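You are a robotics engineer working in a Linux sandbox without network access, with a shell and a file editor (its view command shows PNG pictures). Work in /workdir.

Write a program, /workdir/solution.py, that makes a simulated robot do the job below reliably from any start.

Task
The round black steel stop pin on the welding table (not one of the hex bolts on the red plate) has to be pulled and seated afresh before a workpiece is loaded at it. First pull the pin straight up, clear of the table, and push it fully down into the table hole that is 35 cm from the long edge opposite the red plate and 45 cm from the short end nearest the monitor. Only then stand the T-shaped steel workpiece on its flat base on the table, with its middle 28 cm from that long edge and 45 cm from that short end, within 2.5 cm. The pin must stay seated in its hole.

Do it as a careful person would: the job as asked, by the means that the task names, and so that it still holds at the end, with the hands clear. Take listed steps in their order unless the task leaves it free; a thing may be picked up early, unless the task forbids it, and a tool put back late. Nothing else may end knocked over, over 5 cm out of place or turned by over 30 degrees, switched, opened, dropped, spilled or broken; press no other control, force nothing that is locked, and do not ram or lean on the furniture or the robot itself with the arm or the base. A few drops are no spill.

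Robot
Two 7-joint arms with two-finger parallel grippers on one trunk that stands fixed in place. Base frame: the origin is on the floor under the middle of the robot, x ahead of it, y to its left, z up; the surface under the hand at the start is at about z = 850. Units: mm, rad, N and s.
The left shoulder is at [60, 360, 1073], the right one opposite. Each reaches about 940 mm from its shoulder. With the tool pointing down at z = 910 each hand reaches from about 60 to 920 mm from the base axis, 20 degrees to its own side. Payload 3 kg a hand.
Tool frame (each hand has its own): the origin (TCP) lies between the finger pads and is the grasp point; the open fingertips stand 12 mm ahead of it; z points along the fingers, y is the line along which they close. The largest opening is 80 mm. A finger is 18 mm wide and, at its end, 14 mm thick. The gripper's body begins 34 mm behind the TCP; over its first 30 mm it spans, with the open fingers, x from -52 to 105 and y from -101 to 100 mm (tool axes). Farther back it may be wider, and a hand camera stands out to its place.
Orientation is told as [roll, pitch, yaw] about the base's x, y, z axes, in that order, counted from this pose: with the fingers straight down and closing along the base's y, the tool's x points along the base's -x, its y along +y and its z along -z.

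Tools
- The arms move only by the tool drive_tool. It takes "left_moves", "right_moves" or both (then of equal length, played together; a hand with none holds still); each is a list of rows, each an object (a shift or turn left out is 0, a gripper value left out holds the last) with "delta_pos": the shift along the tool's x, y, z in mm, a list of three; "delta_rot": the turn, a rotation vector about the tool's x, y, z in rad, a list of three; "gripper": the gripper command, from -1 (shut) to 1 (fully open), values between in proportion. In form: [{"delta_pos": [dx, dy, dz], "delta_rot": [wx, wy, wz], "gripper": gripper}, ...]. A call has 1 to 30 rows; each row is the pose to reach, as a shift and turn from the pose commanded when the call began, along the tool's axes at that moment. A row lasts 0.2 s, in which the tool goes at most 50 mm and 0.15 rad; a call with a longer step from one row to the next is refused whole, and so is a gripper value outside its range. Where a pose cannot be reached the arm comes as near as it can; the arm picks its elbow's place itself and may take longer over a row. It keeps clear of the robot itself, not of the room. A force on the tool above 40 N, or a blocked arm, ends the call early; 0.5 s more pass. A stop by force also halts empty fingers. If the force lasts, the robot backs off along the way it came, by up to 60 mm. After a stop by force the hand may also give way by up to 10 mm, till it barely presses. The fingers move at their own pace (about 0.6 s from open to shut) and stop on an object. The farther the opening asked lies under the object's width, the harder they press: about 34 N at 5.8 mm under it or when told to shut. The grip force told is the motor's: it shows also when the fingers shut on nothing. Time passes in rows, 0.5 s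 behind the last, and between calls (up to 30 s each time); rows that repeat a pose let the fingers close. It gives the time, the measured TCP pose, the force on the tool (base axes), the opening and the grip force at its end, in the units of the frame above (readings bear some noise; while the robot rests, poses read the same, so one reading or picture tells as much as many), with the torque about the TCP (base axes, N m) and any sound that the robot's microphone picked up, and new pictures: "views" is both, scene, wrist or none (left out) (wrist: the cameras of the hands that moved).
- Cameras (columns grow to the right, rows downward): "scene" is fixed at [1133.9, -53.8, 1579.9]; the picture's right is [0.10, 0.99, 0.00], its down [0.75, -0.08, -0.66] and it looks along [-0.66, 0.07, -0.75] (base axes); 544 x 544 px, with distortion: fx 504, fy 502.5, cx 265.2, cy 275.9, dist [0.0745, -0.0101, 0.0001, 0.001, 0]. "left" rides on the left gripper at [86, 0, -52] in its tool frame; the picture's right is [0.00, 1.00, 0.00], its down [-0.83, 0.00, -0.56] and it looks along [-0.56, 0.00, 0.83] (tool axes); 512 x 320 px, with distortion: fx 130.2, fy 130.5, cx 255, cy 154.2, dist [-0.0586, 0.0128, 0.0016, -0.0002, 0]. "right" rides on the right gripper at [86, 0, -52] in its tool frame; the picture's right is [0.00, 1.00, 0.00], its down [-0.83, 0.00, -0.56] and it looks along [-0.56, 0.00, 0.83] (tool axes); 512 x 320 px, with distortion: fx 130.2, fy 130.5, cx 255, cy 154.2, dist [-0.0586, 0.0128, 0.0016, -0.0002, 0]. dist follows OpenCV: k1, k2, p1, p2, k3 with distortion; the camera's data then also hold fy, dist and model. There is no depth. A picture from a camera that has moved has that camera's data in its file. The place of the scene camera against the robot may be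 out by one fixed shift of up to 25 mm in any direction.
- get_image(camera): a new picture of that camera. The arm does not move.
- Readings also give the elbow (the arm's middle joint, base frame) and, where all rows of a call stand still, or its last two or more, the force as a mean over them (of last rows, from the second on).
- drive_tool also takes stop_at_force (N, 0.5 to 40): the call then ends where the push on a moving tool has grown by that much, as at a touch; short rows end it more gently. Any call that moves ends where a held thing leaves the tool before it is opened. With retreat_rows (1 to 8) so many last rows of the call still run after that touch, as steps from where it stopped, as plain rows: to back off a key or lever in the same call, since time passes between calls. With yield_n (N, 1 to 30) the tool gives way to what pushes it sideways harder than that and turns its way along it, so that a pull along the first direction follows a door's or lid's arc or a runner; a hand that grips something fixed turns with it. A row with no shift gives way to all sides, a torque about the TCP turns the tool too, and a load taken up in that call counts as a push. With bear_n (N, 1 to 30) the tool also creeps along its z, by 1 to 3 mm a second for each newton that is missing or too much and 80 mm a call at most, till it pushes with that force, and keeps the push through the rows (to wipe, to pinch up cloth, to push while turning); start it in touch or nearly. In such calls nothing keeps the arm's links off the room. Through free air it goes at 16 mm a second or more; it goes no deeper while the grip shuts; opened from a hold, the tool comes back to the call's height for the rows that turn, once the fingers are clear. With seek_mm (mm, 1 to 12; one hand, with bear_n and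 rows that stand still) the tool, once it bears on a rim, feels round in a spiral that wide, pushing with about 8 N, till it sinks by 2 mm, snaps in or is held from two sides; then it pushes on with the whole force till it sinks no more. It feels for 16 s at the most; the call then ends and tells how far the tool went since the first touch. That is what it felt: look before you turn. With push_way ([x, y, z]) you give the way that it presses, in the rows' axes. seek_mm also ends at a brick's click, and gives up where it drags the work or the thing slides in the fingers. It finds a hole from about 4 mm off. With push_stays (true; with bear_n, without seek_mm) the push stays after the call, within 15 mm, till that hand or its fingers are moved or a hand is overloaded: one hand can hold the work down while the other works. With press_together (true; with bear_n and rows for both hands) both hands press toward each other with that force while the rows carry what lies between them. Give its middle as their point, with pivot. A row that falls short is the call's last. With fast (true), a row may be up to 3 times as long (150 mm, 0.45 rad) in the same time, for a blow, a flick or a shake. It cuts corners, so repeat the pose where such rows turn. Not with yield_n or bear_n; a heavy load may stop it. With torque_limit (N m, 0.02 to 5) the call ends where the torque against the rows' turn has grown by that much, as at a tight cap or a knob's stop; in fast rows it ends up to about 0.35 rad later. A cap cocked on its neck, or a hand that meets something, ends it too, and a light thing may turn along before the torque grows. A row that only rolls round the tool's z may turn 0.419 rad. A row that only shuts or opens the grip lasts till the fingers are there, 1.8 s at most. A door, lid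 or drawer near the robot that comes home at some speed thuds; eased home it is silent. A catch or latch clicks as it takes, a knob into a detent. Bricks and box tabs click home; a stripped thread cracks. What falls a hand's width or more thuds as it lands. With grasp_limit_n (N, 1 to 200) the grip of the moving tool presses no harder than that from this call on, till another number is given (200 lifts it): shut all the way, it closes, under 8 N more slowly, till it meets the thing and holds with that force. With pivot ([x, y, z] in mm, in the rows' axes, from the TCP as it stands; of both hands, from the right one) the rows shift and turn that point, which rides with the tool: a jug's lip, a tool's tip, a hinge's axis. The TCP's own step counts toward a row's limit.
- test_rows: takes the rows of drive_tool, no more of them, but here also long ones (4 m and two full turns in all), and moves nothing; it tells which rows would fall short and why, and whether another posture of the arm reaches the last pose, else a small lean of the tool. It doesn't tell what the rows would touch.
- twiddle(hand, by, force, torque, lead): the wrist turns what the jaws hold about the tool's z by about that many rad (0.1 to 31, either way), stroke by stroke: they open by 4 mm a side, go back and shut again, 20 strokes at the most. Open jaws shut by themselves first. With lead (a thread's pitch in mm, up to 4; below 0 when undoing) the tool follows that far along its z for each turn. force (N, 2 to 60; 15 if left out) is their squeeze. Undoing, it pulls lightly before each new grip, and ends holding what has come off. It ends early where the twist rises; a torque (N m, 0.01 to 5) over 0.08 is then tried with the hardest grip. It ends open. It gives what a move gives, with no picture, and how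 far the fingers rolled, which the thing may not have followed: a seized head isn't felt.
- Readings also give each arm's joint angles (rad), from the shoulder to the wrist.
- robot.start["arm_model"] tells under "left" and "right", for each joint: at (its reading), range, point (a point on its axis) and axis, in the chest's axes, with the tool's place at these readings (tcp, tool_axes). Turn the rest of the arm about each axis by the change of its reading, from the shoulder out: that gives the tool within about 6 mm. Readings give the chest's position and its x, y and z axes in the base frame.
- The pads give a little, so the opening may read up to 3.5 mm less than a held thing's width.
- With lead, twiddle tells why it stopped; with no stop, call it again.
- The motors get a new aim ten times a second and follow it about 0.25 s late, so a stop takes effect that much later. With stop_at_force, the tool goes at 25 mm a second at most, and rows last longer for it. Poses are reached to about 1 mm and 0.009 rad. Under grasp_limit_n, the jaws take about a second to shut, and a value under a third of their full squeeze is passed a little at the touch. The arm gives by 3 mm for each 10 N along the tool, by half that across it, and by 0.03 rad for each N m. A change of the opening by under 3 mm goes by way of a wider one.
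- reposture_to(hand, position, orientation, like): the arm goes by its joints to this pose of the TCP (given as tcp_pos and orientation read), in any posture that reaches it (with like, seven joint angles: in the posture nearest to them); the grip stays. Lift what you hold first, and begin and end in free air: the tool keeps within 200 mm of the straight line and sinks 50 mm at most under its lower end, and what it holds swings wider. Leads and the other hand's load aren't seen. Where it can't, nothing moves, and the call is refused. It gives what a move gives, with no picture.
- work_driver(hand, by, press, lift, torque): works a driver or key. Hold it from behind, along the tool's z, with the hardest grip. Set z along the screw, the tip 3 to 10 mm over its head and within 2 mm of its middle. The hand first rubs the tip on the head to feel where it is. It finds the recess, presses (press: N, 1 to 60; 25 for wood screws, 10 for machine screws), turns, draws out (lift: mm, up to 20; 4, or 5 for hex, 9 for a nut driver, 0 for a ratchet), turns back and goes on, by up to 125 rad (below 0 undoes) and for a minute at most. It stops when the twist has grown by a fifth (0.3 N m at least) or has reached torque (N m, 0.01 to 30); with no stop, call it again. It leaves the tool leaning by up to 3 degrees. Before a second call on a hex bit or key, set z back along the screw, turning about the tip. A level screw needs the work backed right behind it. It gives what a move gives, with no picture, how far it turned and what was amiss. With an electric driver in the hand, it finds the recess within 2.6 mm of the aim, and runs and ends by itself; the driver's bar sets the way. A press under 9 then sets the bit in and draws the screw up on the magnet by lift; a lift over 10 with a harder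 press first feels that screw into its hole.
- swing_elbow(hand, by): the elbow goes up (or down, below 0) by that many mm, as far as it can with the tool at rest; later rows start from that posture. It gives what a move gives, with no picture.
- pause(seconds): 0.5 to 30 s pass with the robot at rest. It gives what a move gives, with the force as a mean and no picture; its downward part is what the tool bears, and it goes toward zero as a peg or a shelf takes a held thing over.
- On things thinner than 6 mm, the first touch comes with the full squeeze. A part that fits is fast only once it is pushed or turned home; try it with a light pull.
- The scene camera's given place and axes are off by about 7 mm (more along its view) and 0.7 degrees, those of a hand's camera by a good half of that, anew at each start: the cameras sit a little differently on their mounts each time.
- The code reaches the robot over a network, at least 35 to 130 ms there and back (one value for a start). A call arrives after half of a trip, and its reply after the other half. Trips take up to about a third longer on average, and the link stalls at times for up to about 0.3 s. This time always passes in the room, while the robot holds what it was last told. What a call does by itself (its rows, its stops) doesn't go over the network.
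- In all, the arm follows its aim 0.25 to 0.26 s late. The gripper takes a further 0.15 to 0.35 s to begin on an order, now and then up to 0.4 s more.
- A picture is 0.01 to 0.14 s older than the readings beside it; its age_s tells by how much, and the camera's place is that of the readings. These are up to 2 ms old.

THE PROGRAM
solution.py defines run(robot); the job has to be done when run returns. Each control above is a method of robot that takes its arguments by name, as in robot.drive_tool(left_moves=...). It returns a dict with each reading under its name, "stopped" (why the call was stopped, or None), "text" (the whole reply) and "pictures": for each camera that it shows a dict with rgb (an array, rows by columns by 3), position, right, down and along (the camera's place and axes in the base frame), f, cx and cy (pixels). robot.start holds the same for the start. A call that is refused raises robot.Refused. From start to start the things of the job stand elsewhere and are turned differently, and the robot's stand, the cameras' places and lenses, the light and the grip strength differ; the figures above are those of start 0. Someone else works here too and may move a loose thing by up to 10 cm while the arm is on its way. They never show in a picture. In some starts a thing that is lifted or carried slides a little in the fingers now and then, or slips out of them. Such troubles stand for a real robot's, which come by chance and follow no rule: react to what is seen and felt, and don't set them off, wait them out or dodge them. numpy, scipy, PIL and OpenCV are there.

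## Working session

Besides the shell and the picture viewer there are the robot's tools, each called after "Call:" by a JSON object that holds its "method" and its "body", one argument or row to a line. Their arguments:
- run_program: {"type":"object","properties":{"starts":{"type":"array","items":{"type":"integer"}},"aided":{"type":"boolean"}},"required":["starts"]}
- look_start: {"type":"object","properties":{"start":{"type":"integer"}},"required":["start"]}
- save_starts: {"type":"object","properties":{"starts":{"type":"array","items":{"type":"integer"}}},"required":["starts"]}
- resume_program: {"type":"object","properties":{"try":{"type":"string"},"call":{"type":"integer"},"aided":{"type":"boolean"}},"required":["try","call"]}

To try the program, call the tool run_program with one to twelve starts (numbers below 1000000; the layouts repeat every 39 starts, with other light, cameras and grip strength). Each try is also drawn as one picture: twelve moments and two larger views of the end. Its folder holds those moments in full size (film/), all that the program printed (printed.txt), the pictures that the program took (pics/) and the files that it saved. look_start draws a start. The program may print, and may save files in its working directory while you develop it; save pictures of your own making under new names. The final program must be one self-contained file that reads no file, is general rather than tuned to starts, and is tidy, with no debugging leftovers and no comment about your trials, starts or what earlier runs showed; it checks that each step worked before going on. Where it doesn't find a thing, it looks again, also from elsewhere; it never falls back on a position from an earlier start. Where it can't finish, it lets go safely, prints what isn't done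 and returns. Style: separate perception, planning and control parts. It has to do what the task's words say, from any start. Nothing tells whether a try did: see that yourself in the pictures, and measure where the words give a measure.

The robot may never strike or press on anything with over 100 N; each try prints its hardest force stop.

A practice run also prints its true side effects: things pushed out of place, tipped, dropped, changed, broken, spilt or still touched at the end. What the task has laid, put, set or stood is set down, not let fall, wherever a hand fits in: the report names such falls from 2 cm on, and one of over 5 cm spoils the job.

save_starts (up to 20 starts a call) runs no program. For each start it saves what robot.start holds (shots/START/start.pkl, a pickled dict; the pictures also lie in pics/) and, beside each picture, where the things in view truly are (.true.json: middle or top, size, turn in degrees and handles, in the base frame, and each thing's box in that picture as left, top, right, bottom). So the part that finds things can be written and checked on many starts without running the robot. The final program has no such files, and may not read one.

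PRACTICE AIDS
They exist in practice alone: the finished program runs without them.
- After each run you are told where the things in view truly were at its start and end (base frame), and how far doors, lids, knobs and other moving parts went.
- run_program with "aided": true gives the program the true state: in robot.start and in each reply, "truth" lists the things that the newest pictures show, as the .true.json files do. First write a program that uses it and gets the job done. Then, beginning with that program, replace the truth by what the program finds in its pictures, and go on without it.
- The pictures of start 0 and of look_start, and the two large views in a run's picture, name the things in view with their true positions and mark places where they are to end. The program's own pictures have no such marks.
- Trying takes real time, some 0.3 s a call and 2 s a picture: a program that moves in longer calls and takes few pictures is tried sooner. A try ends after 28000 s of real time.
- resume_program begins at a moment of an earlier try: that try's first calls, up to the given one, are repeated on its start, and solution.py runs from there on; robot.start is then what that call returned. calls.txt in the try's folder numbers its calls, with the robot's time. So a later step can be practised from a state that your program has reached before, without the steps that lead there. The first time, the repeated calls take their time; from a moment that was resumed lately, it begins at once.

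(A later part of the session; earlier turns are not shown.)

View /workdir/pics/m0.png

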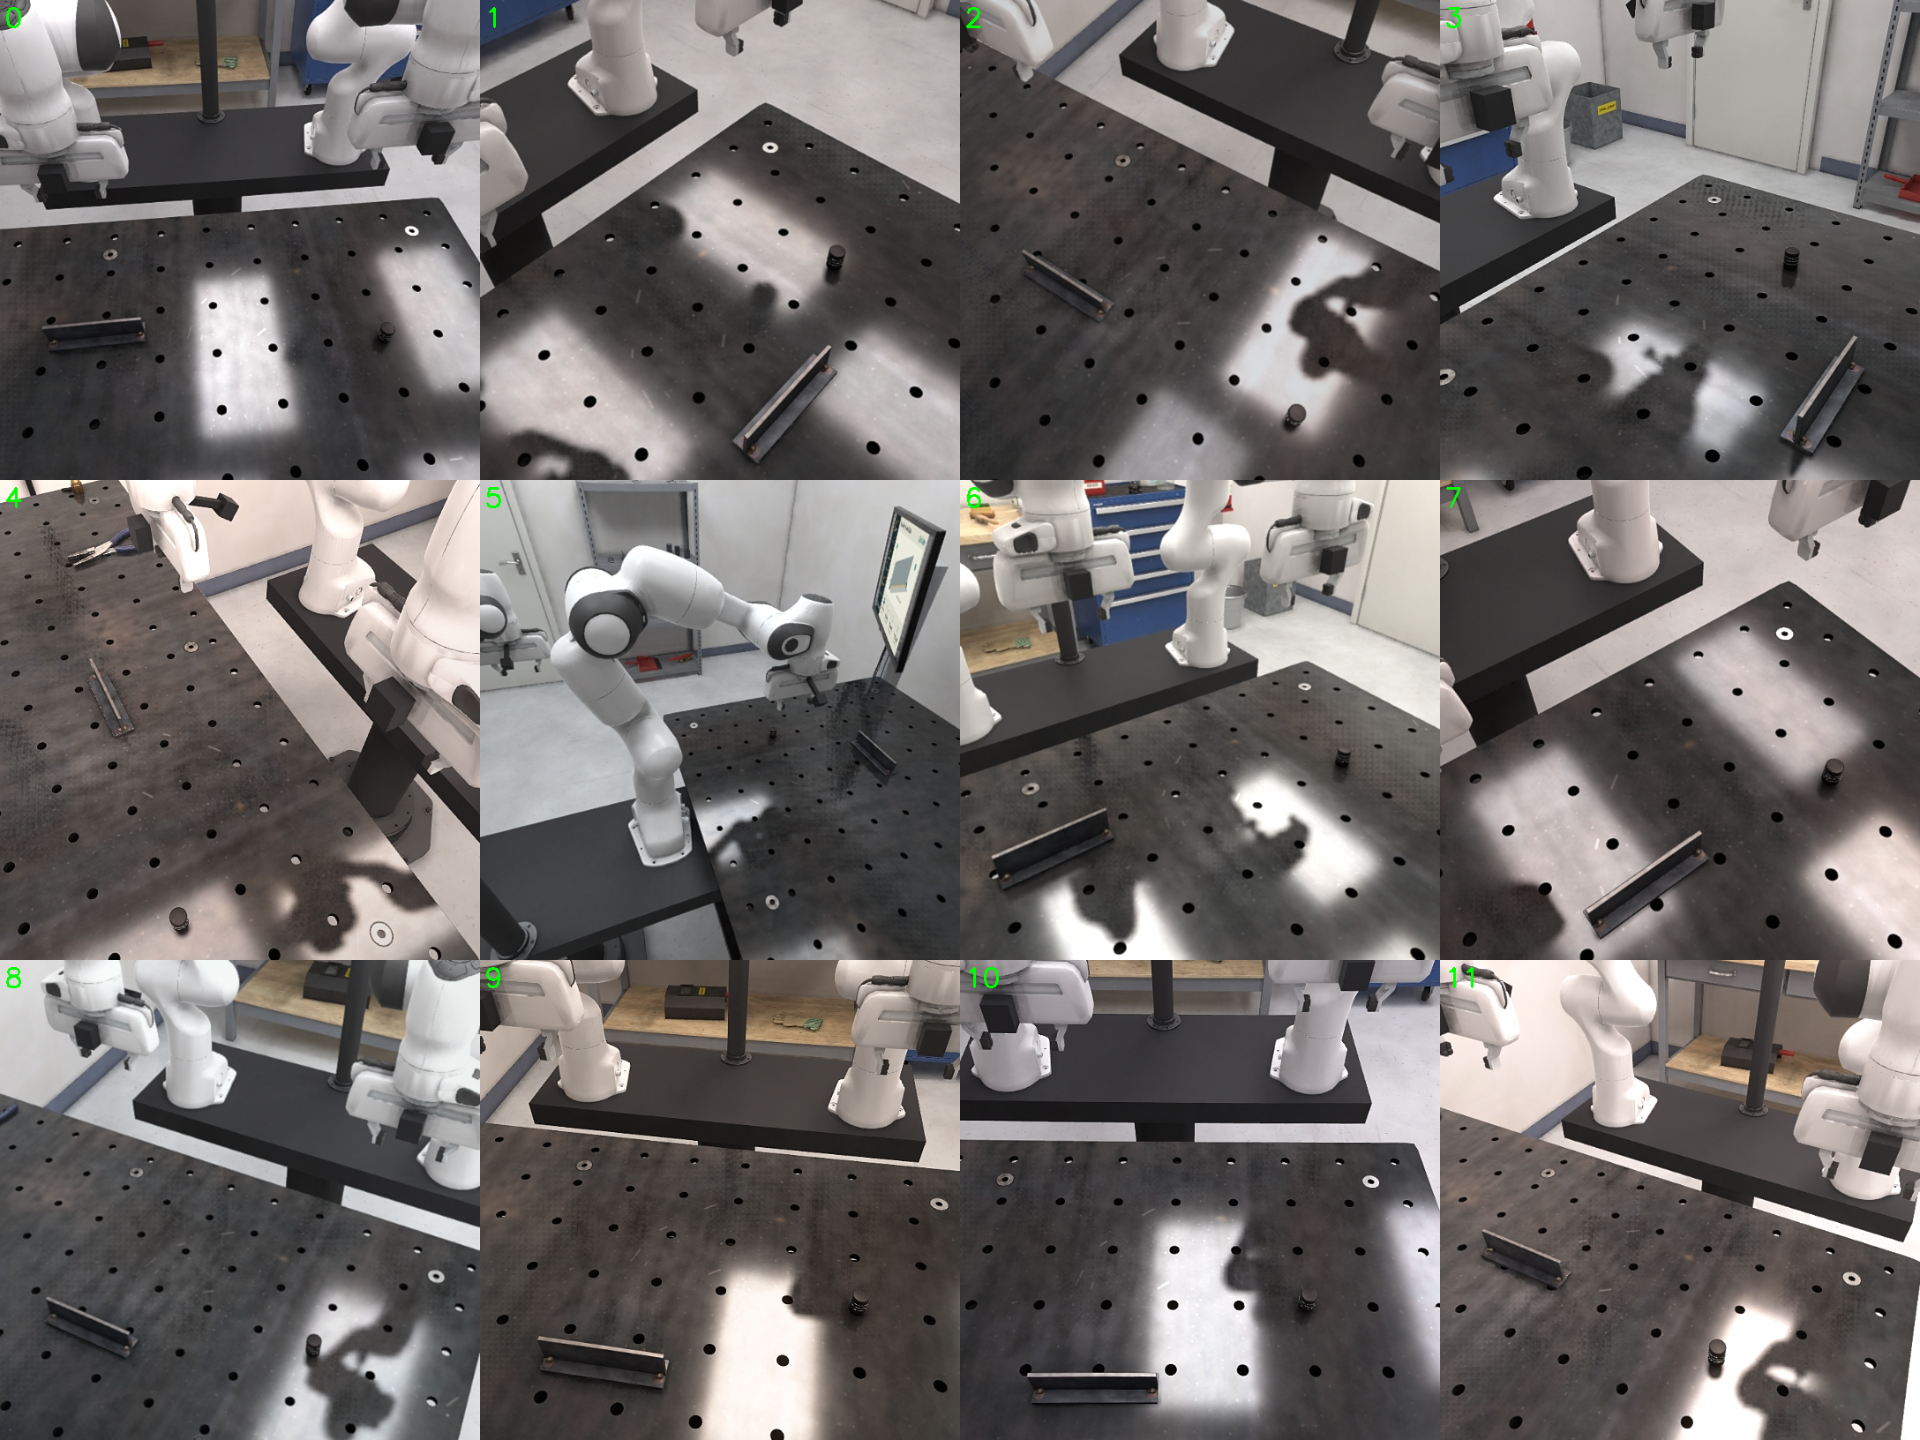

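View /workdir/pics/m1.png

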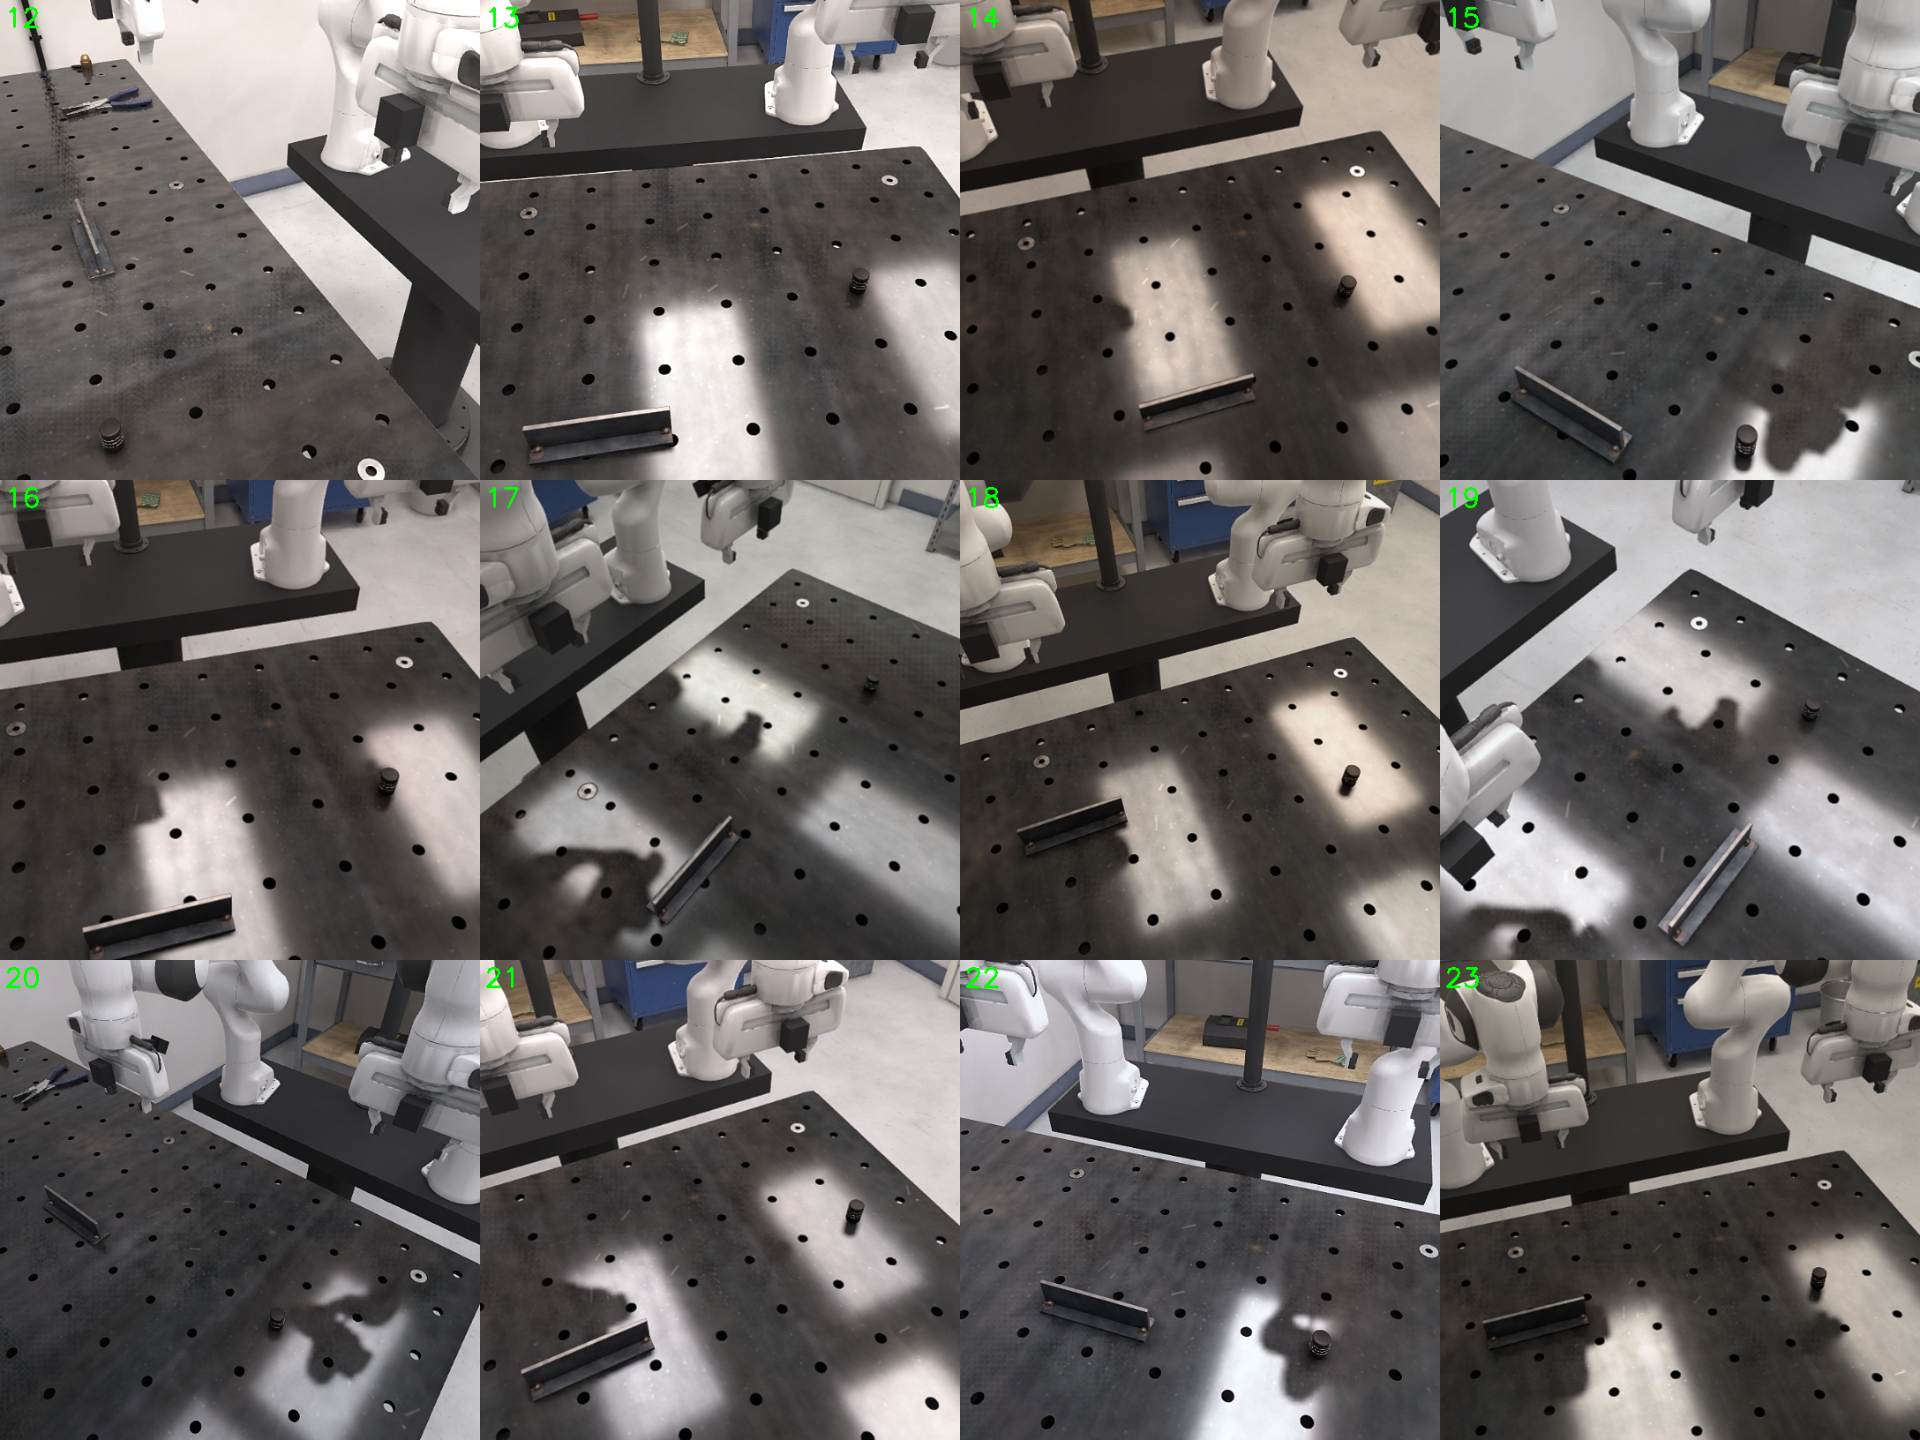

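View /workdir/pics/m2.png

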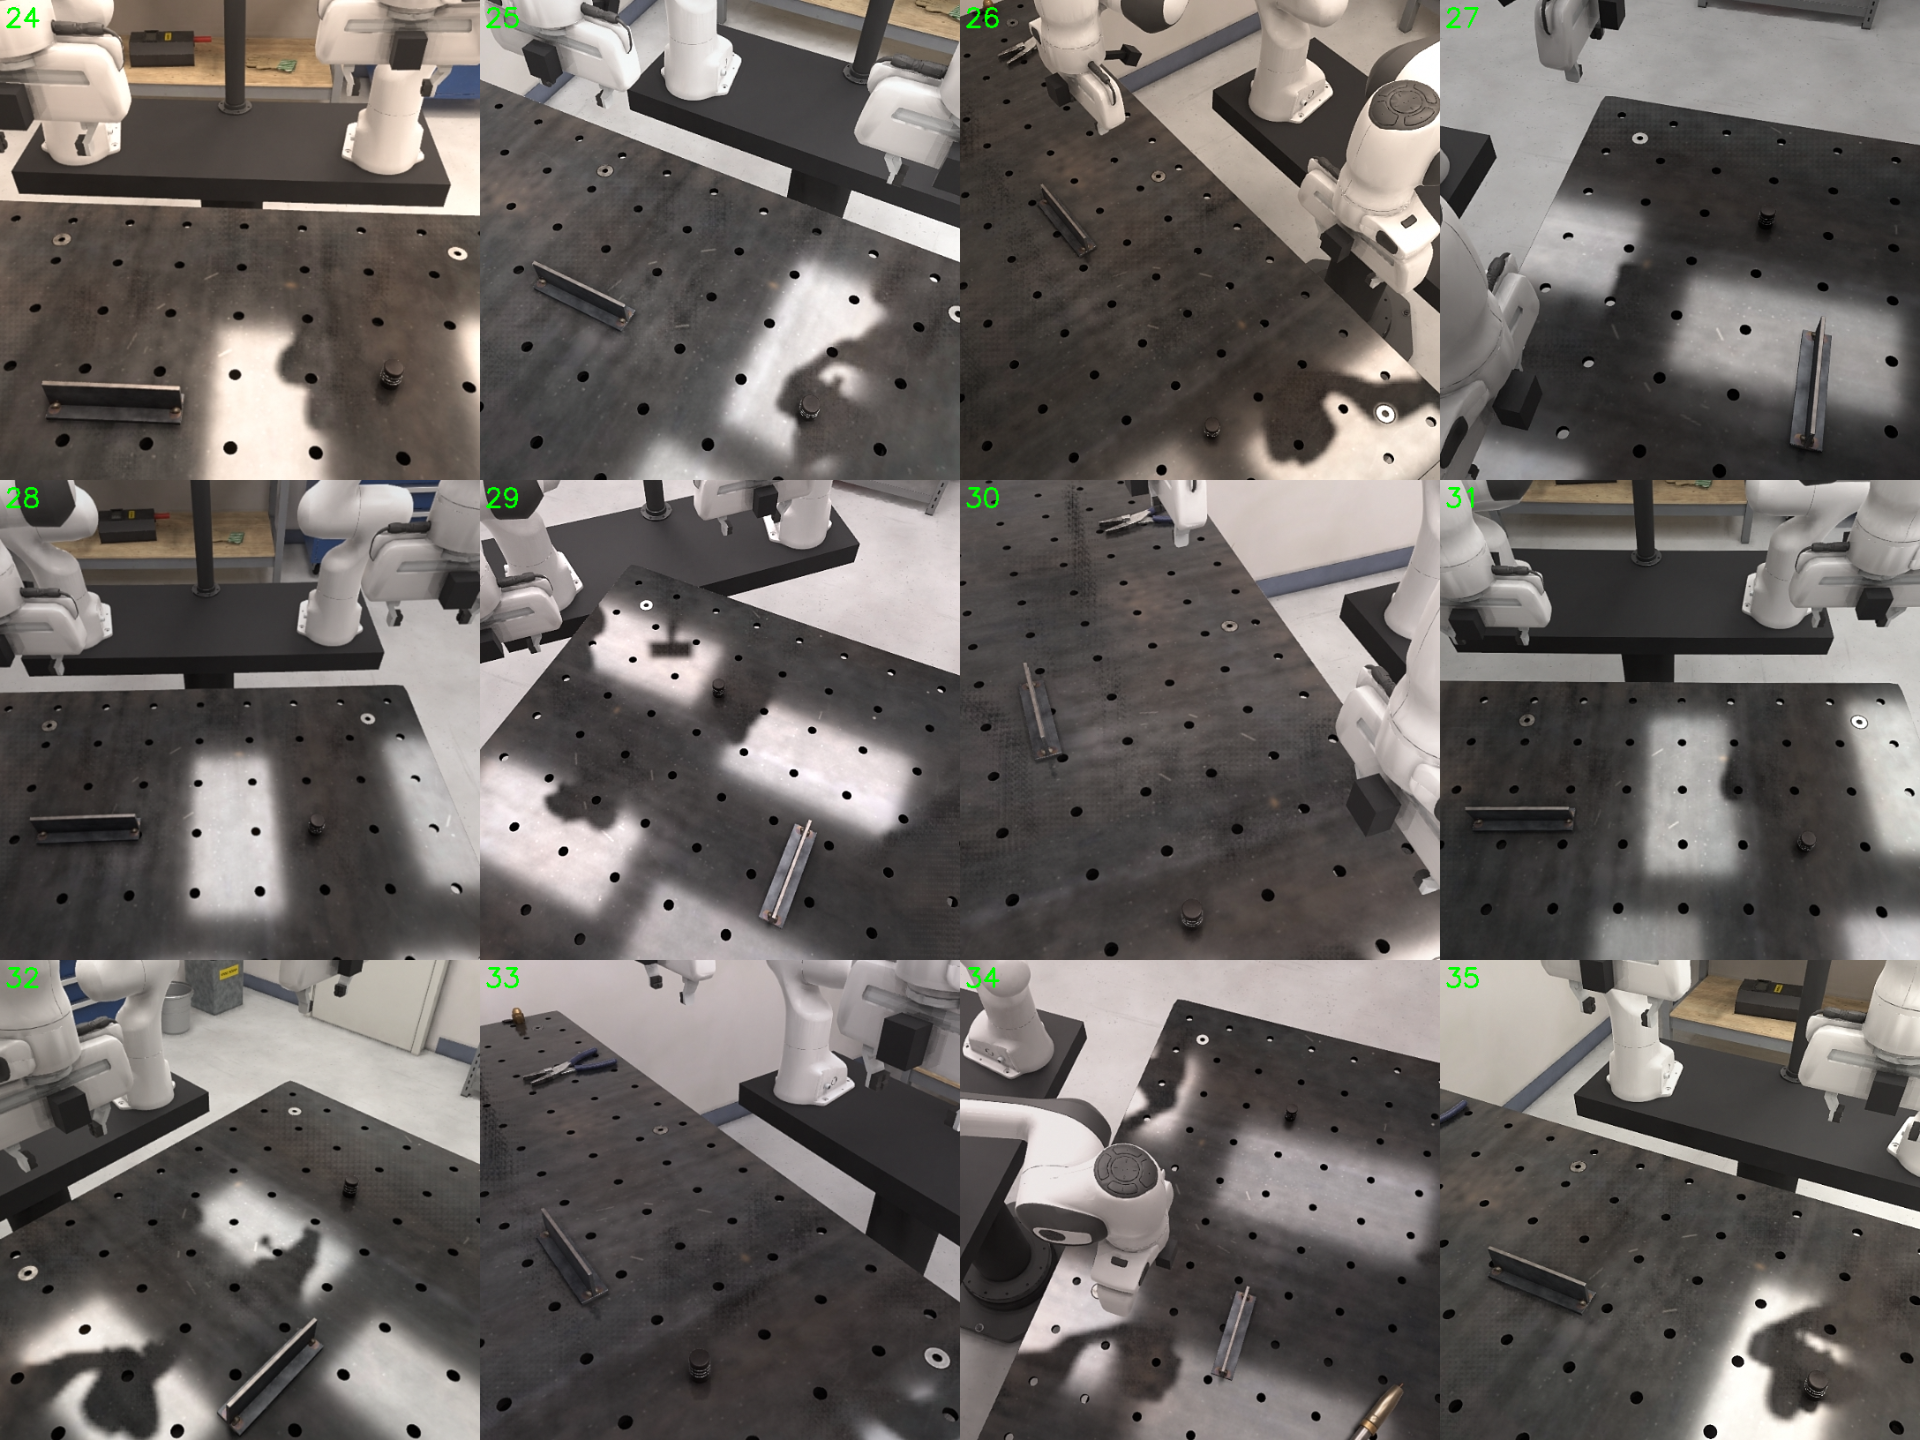

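```bash
cd /workdir; cat > mont2.py <<'E'
import pickle,numpy as np,cv2,json
rows=[]
for s in [5,29,34,19]:
    d=pickle.load(open(f'shots/{s}/start.pkl','rb'))
    print(s,d['left_orientation'],d['right_orientation'],d['left_joint angles'],d['right_joint angles'])
    rows.append(np.hstack([cv2.resize(d['pictures'][c]['rgb'][:,:,::-1],None,fx=1.5,fy=1.5,interpolation=cv2.INTER_CUBIC) for c in ['left','right']]))
cv2.imwrite('pics/w.png',np.vstack(rows))
ims=[];ims2=[]
for s in [1,7,11,12,15,22,30,35]:
    d=pickle.load(open(f'shots/{s}/start.pkl','rb'))
    for t in json.load(open(f'shots/{s}/pics/000_scene.true.json'))['things']:
        if 'pin' in t['name']:
            b=t['box'];c=((b[0]+b[2])//2,(b[1]+b[3])//2)
            ims.append(cv2.resize(cv2.getRectSubPix(d['pictures']['scene']['rgb'][:,:,::-1].copy(),(60,60),c),None,fx=6,fy=6,interpolation=cv2.INTER_CUBIC))
        if 'tee' in t['name']:
            b=t['box'];c=((b[0]+b[2])//2,(b[1]+b[3])//2)
            ims2.append(cv2.resize(cv2.getRectSubPix(d['pictures']['scene']['rgb'][:,:,::-1].copy(),(180,180),c),None,fx=2,fy=2,interpolation=cv2.INTER_CUBIC))
im=np.vstack([np.hstack(ims[:4]),np.hstack(ims[4:]),np.hstack(ims2[:4]),np.hstack(ims2[4:])])
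im=(255*(im/255.)**0.6).astype(np.uint8)
cv2.imwrite('pics/p.png',im)
E
python3 mont2.py
```

```text
5 [0.0, 0.0, 0.0] [0.0, 0.0, 0.0] [0.672, 0.082, 0.082, 1.915, -0.007, 1.145, 0.757] [-1.372, -0.403, -0.166, 2.45, -0.073, 1.091, -1.491]
29 [0.0, 0.0, 0.0] [0.0, 0.0, 0.0] [0.555, -0.269, 0.164, 2.264, 0.049, 1.145, 0.695] [-0.091, -0.206, -0.003, 2.239, 0.0, 1.108, -0.093]
34 [0.0, 0.0, 0.0] [0.0, 0.0, 0.0] [-0.84, -0.4, -0.009, 2.45, -0.003, 1.089, -0.846] [0.166, 0.031, 0.086, 1.854, -0.003, 1.257, 0.253]
19 [0.0, 0.0, 0.0] [0.0, 0.0, 0.0] [0.014, -0.213, 0.03, 2.255, 0.007, 1.1, 0.038] [0.183, 0.131, 0.093, 1.819, -0.012, 1.192, 0.279]Traceback (most recent call last):
  File "/workdir/mont2.py", line 18, in <module>
    im=np.vstack([np.hstack(ims[:4]),np.hstack(ims[4:]),np.hstack(ims2[:4]),np.hstack(ims2[4:])])
    return _nx.concatenate(arrs, 0, dtype=dtype, casting=casting)
           ~~~~~~~~~~~~~~~^^^^^^^^^^^^^^^^^^^^^^^^^^^^^^^^^^^^^^^
ValueError: all the input array dimensions except for the concatenation axis must match exactly, but along dimension 1, the array at index 0 has size 1440 and the array at index 3 has size 4320
```

View /workdir/pics/w.png

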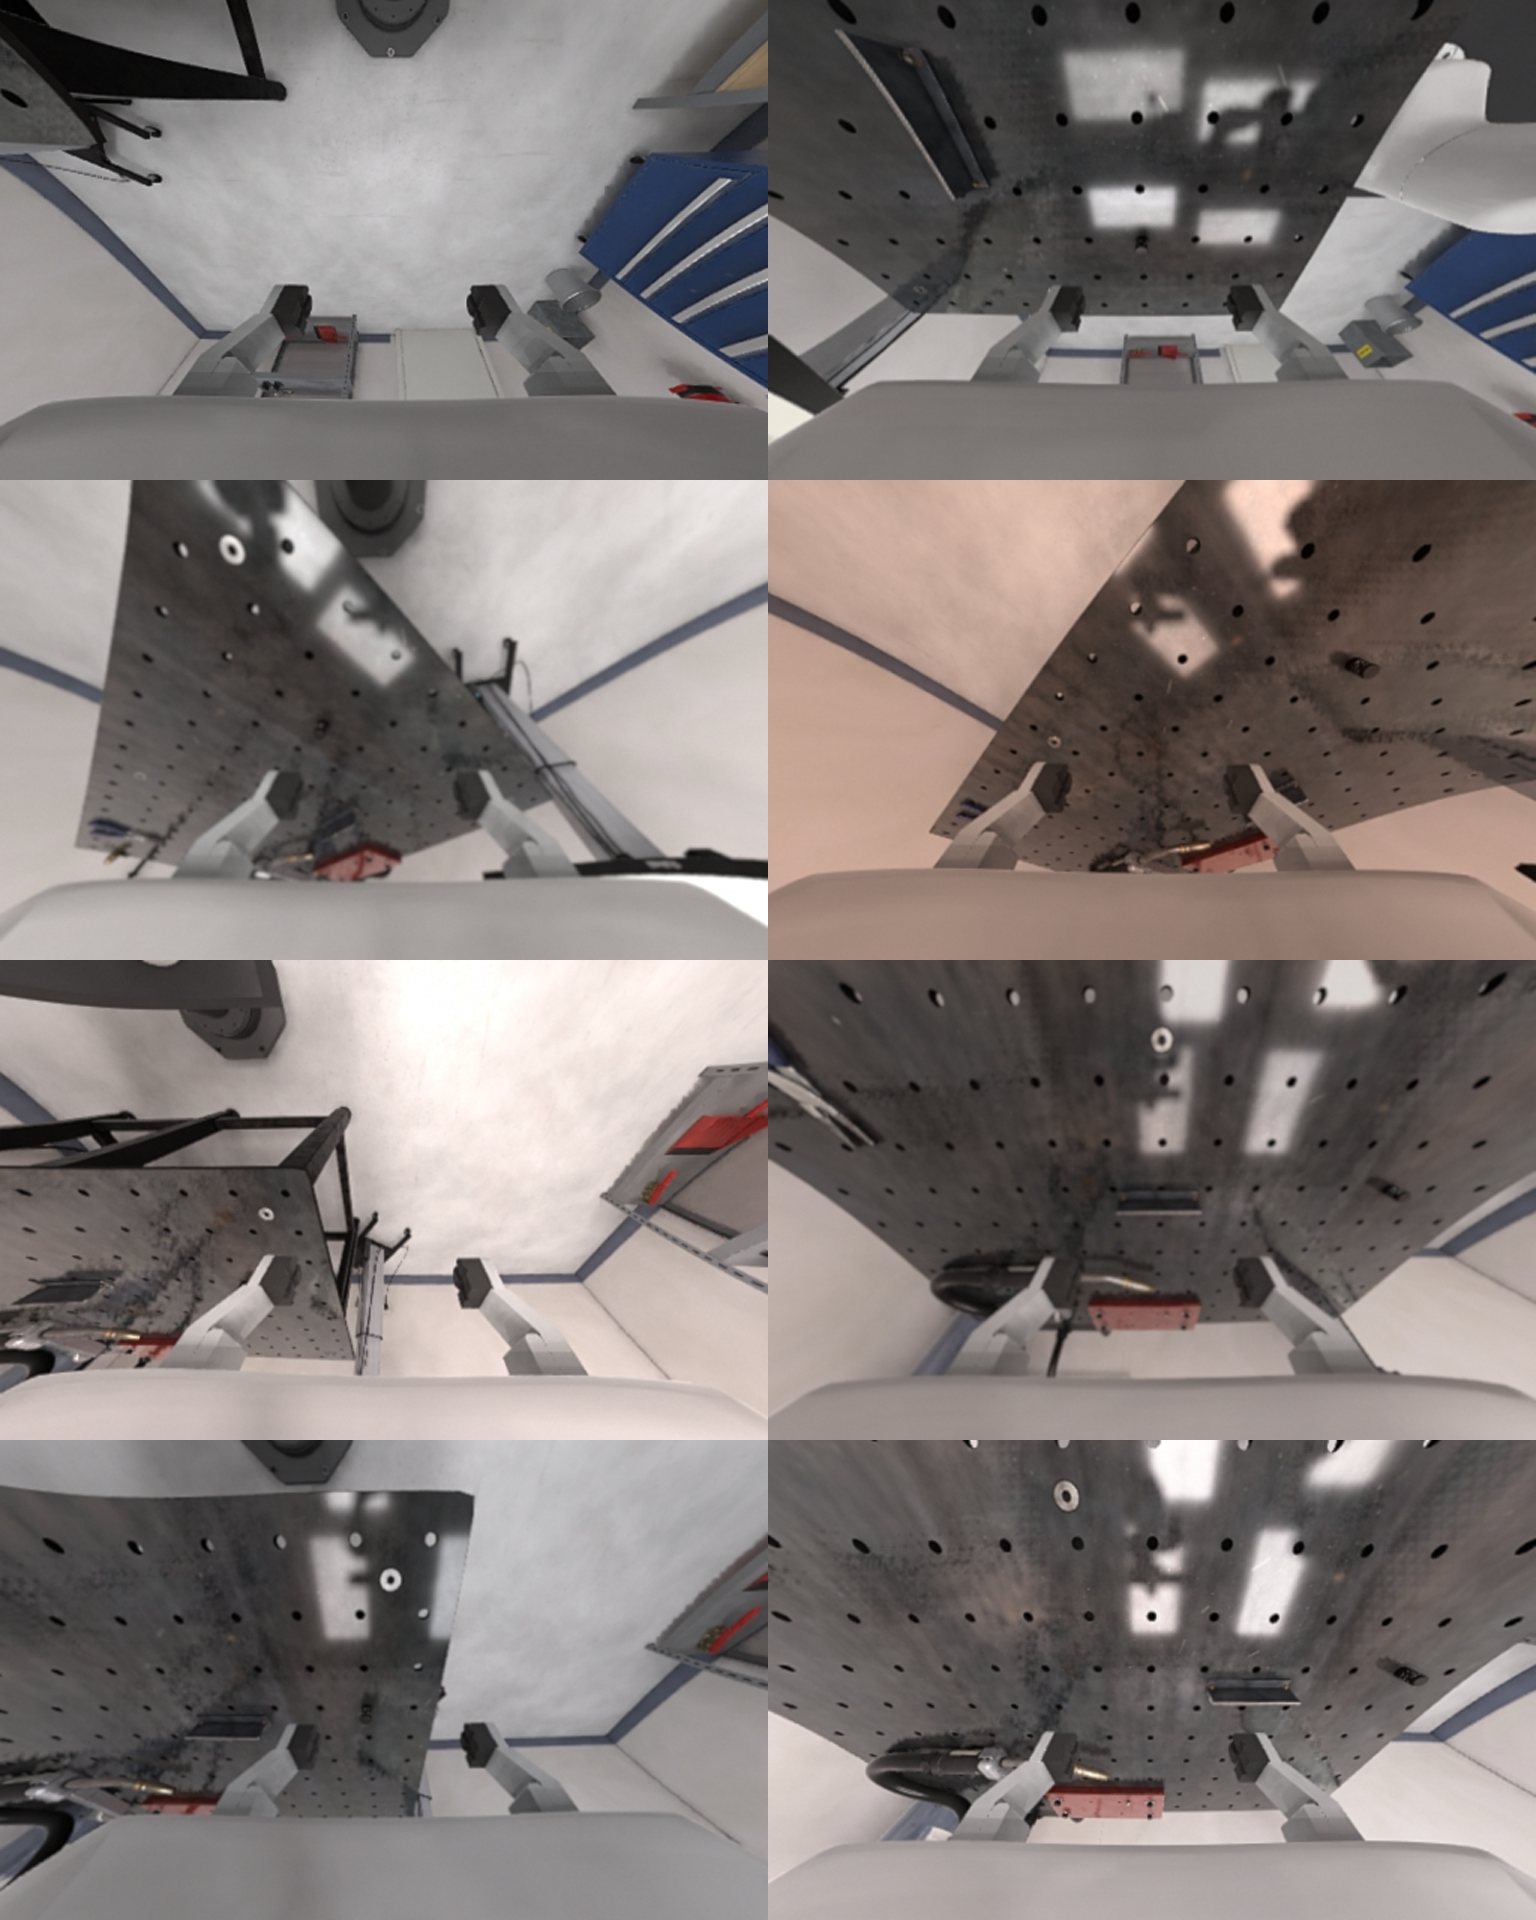

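View /workdir/pics/p.png

```text
The path /workdir/pics/p.png does not exist. Please provide a valid path.
```

```bash
cd /workdir; sed -i "s/if 'tee' in/if 'tacked' in/" mont2.py; python3 mont2.py >/dev/null
```

```text
(no output)
```

View /workdir/pics/p.png

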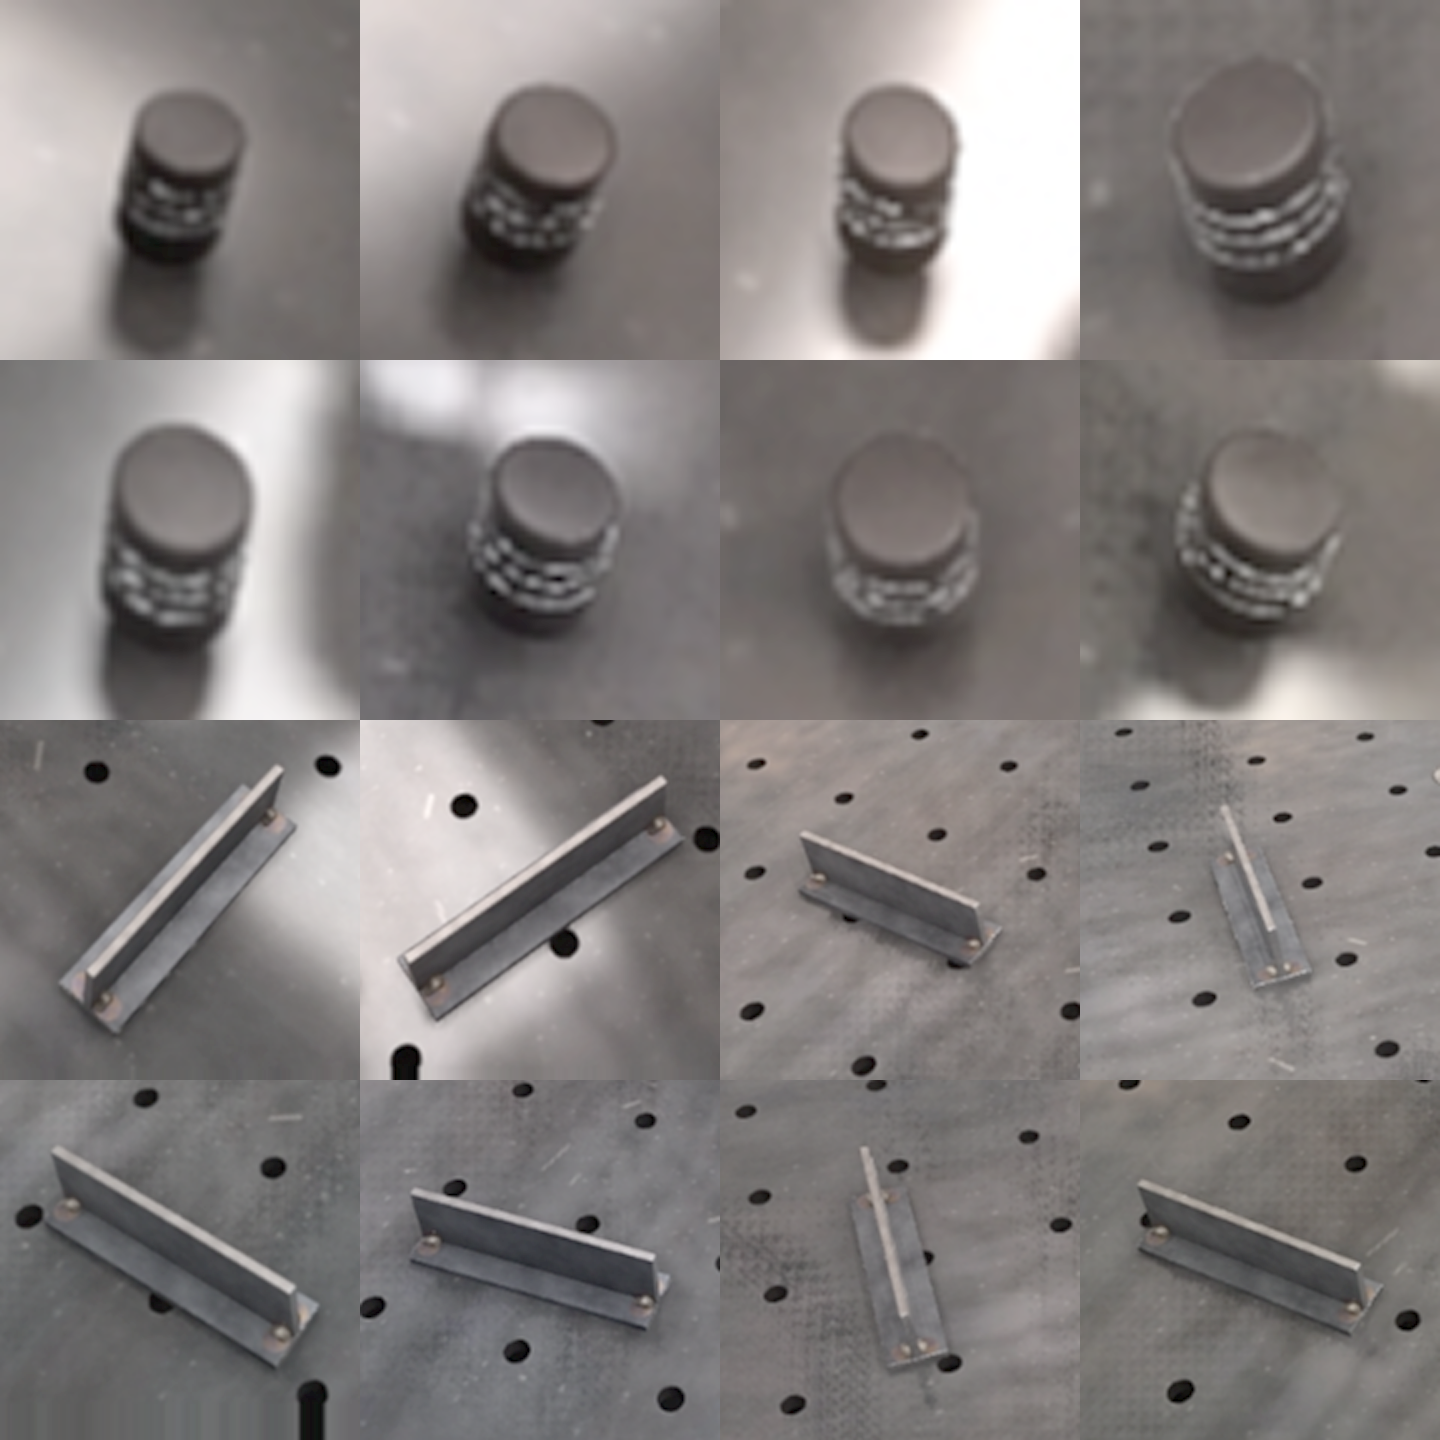

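```bash
cd /workdir; mkdir -p dev; cat > dev/common.py <<'E'
import pickle,json,numpy as np,cv2
def load(s):
    d=pickle.load(open(f'/workdir/shots/{s}/start.pkl','rb'))
    T={}
    for c in ['scene','left','right']:
        for t in json.load(open(f'/workdir/shots/{s}/pics/000_{c}.true.json'))['things']:
            T.setdefault(t['name'],t)
    return d,T
def frame(T):
    t=T['welding table'];y=np.radians(t['yaw'])
    a=-np.array([np.cos(y),np.sin(y),0]);b=np.array([a[1],-a[0],0])
    o=np.array([*t['centre'][:2],850.])-500*a-750*b
    return o,a,b
def project(p,P):
    Q=(P-np.array(p['position']))@np.array([p['right'],p['down'],p['along']]).T
    z=Q[...,2];zz=np.maximum(z,1e-3);x=Q[...,0]/zz;y=Q[...,1]/zz
    k1,k2,p1,p2,k3=p['dist'];r2=np.minimum(x*x+y*y,50);g=1+k1*r2+k2*r2*r2+k3*r2**3
    u=x*g+2*p1*x*y+p2*(r2+2*x*x);v=y*g+p1*(r2+2*y*y)+2*p2*x*y
    U=np.stack([p['f']*u+p['cx'],p['fy']*v+p['cy']],-1)
    U[z<1]=-1e4
    return U
E
cat > dev/ortho.py <<'E'
from common import *
rows=[]
for s in [0,5,29]:
    d,T=load(s);o,a,b=frame(T)
    v,u=np.meshgrid(np.arange(-400,1700,3.3),np.arange(1300,-200,-3.3))
    P=o+u[...,None]*a+v[...,None]*b
    r=[]
    for c in ['scene','left','right']:
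        p=d['pictures'][c];U=np.clip(project(p,P),-1e4,1e4).astype(np.float32)
        im=cv2.remap(p['rgb'][:,:,::-1].copy(),U[...,0],U[...,1],cv2.INTER_CUBIC)
        im=(255*(im/255.)**0.7).astype(np.uint8)
        cv2.rectangle(im,(int(400/3.3),int(300/3.3)),(int(1900/3.3),int(1300/3.3)),(0,255,0),1)
        r.append(im)
    rows.append(np.hstack(r))
cv2.imwrite('/workdir/pics/o.png',np.vstack(rows))
E
cd dev; python3 ortho.py
```

```text
(no output)
```

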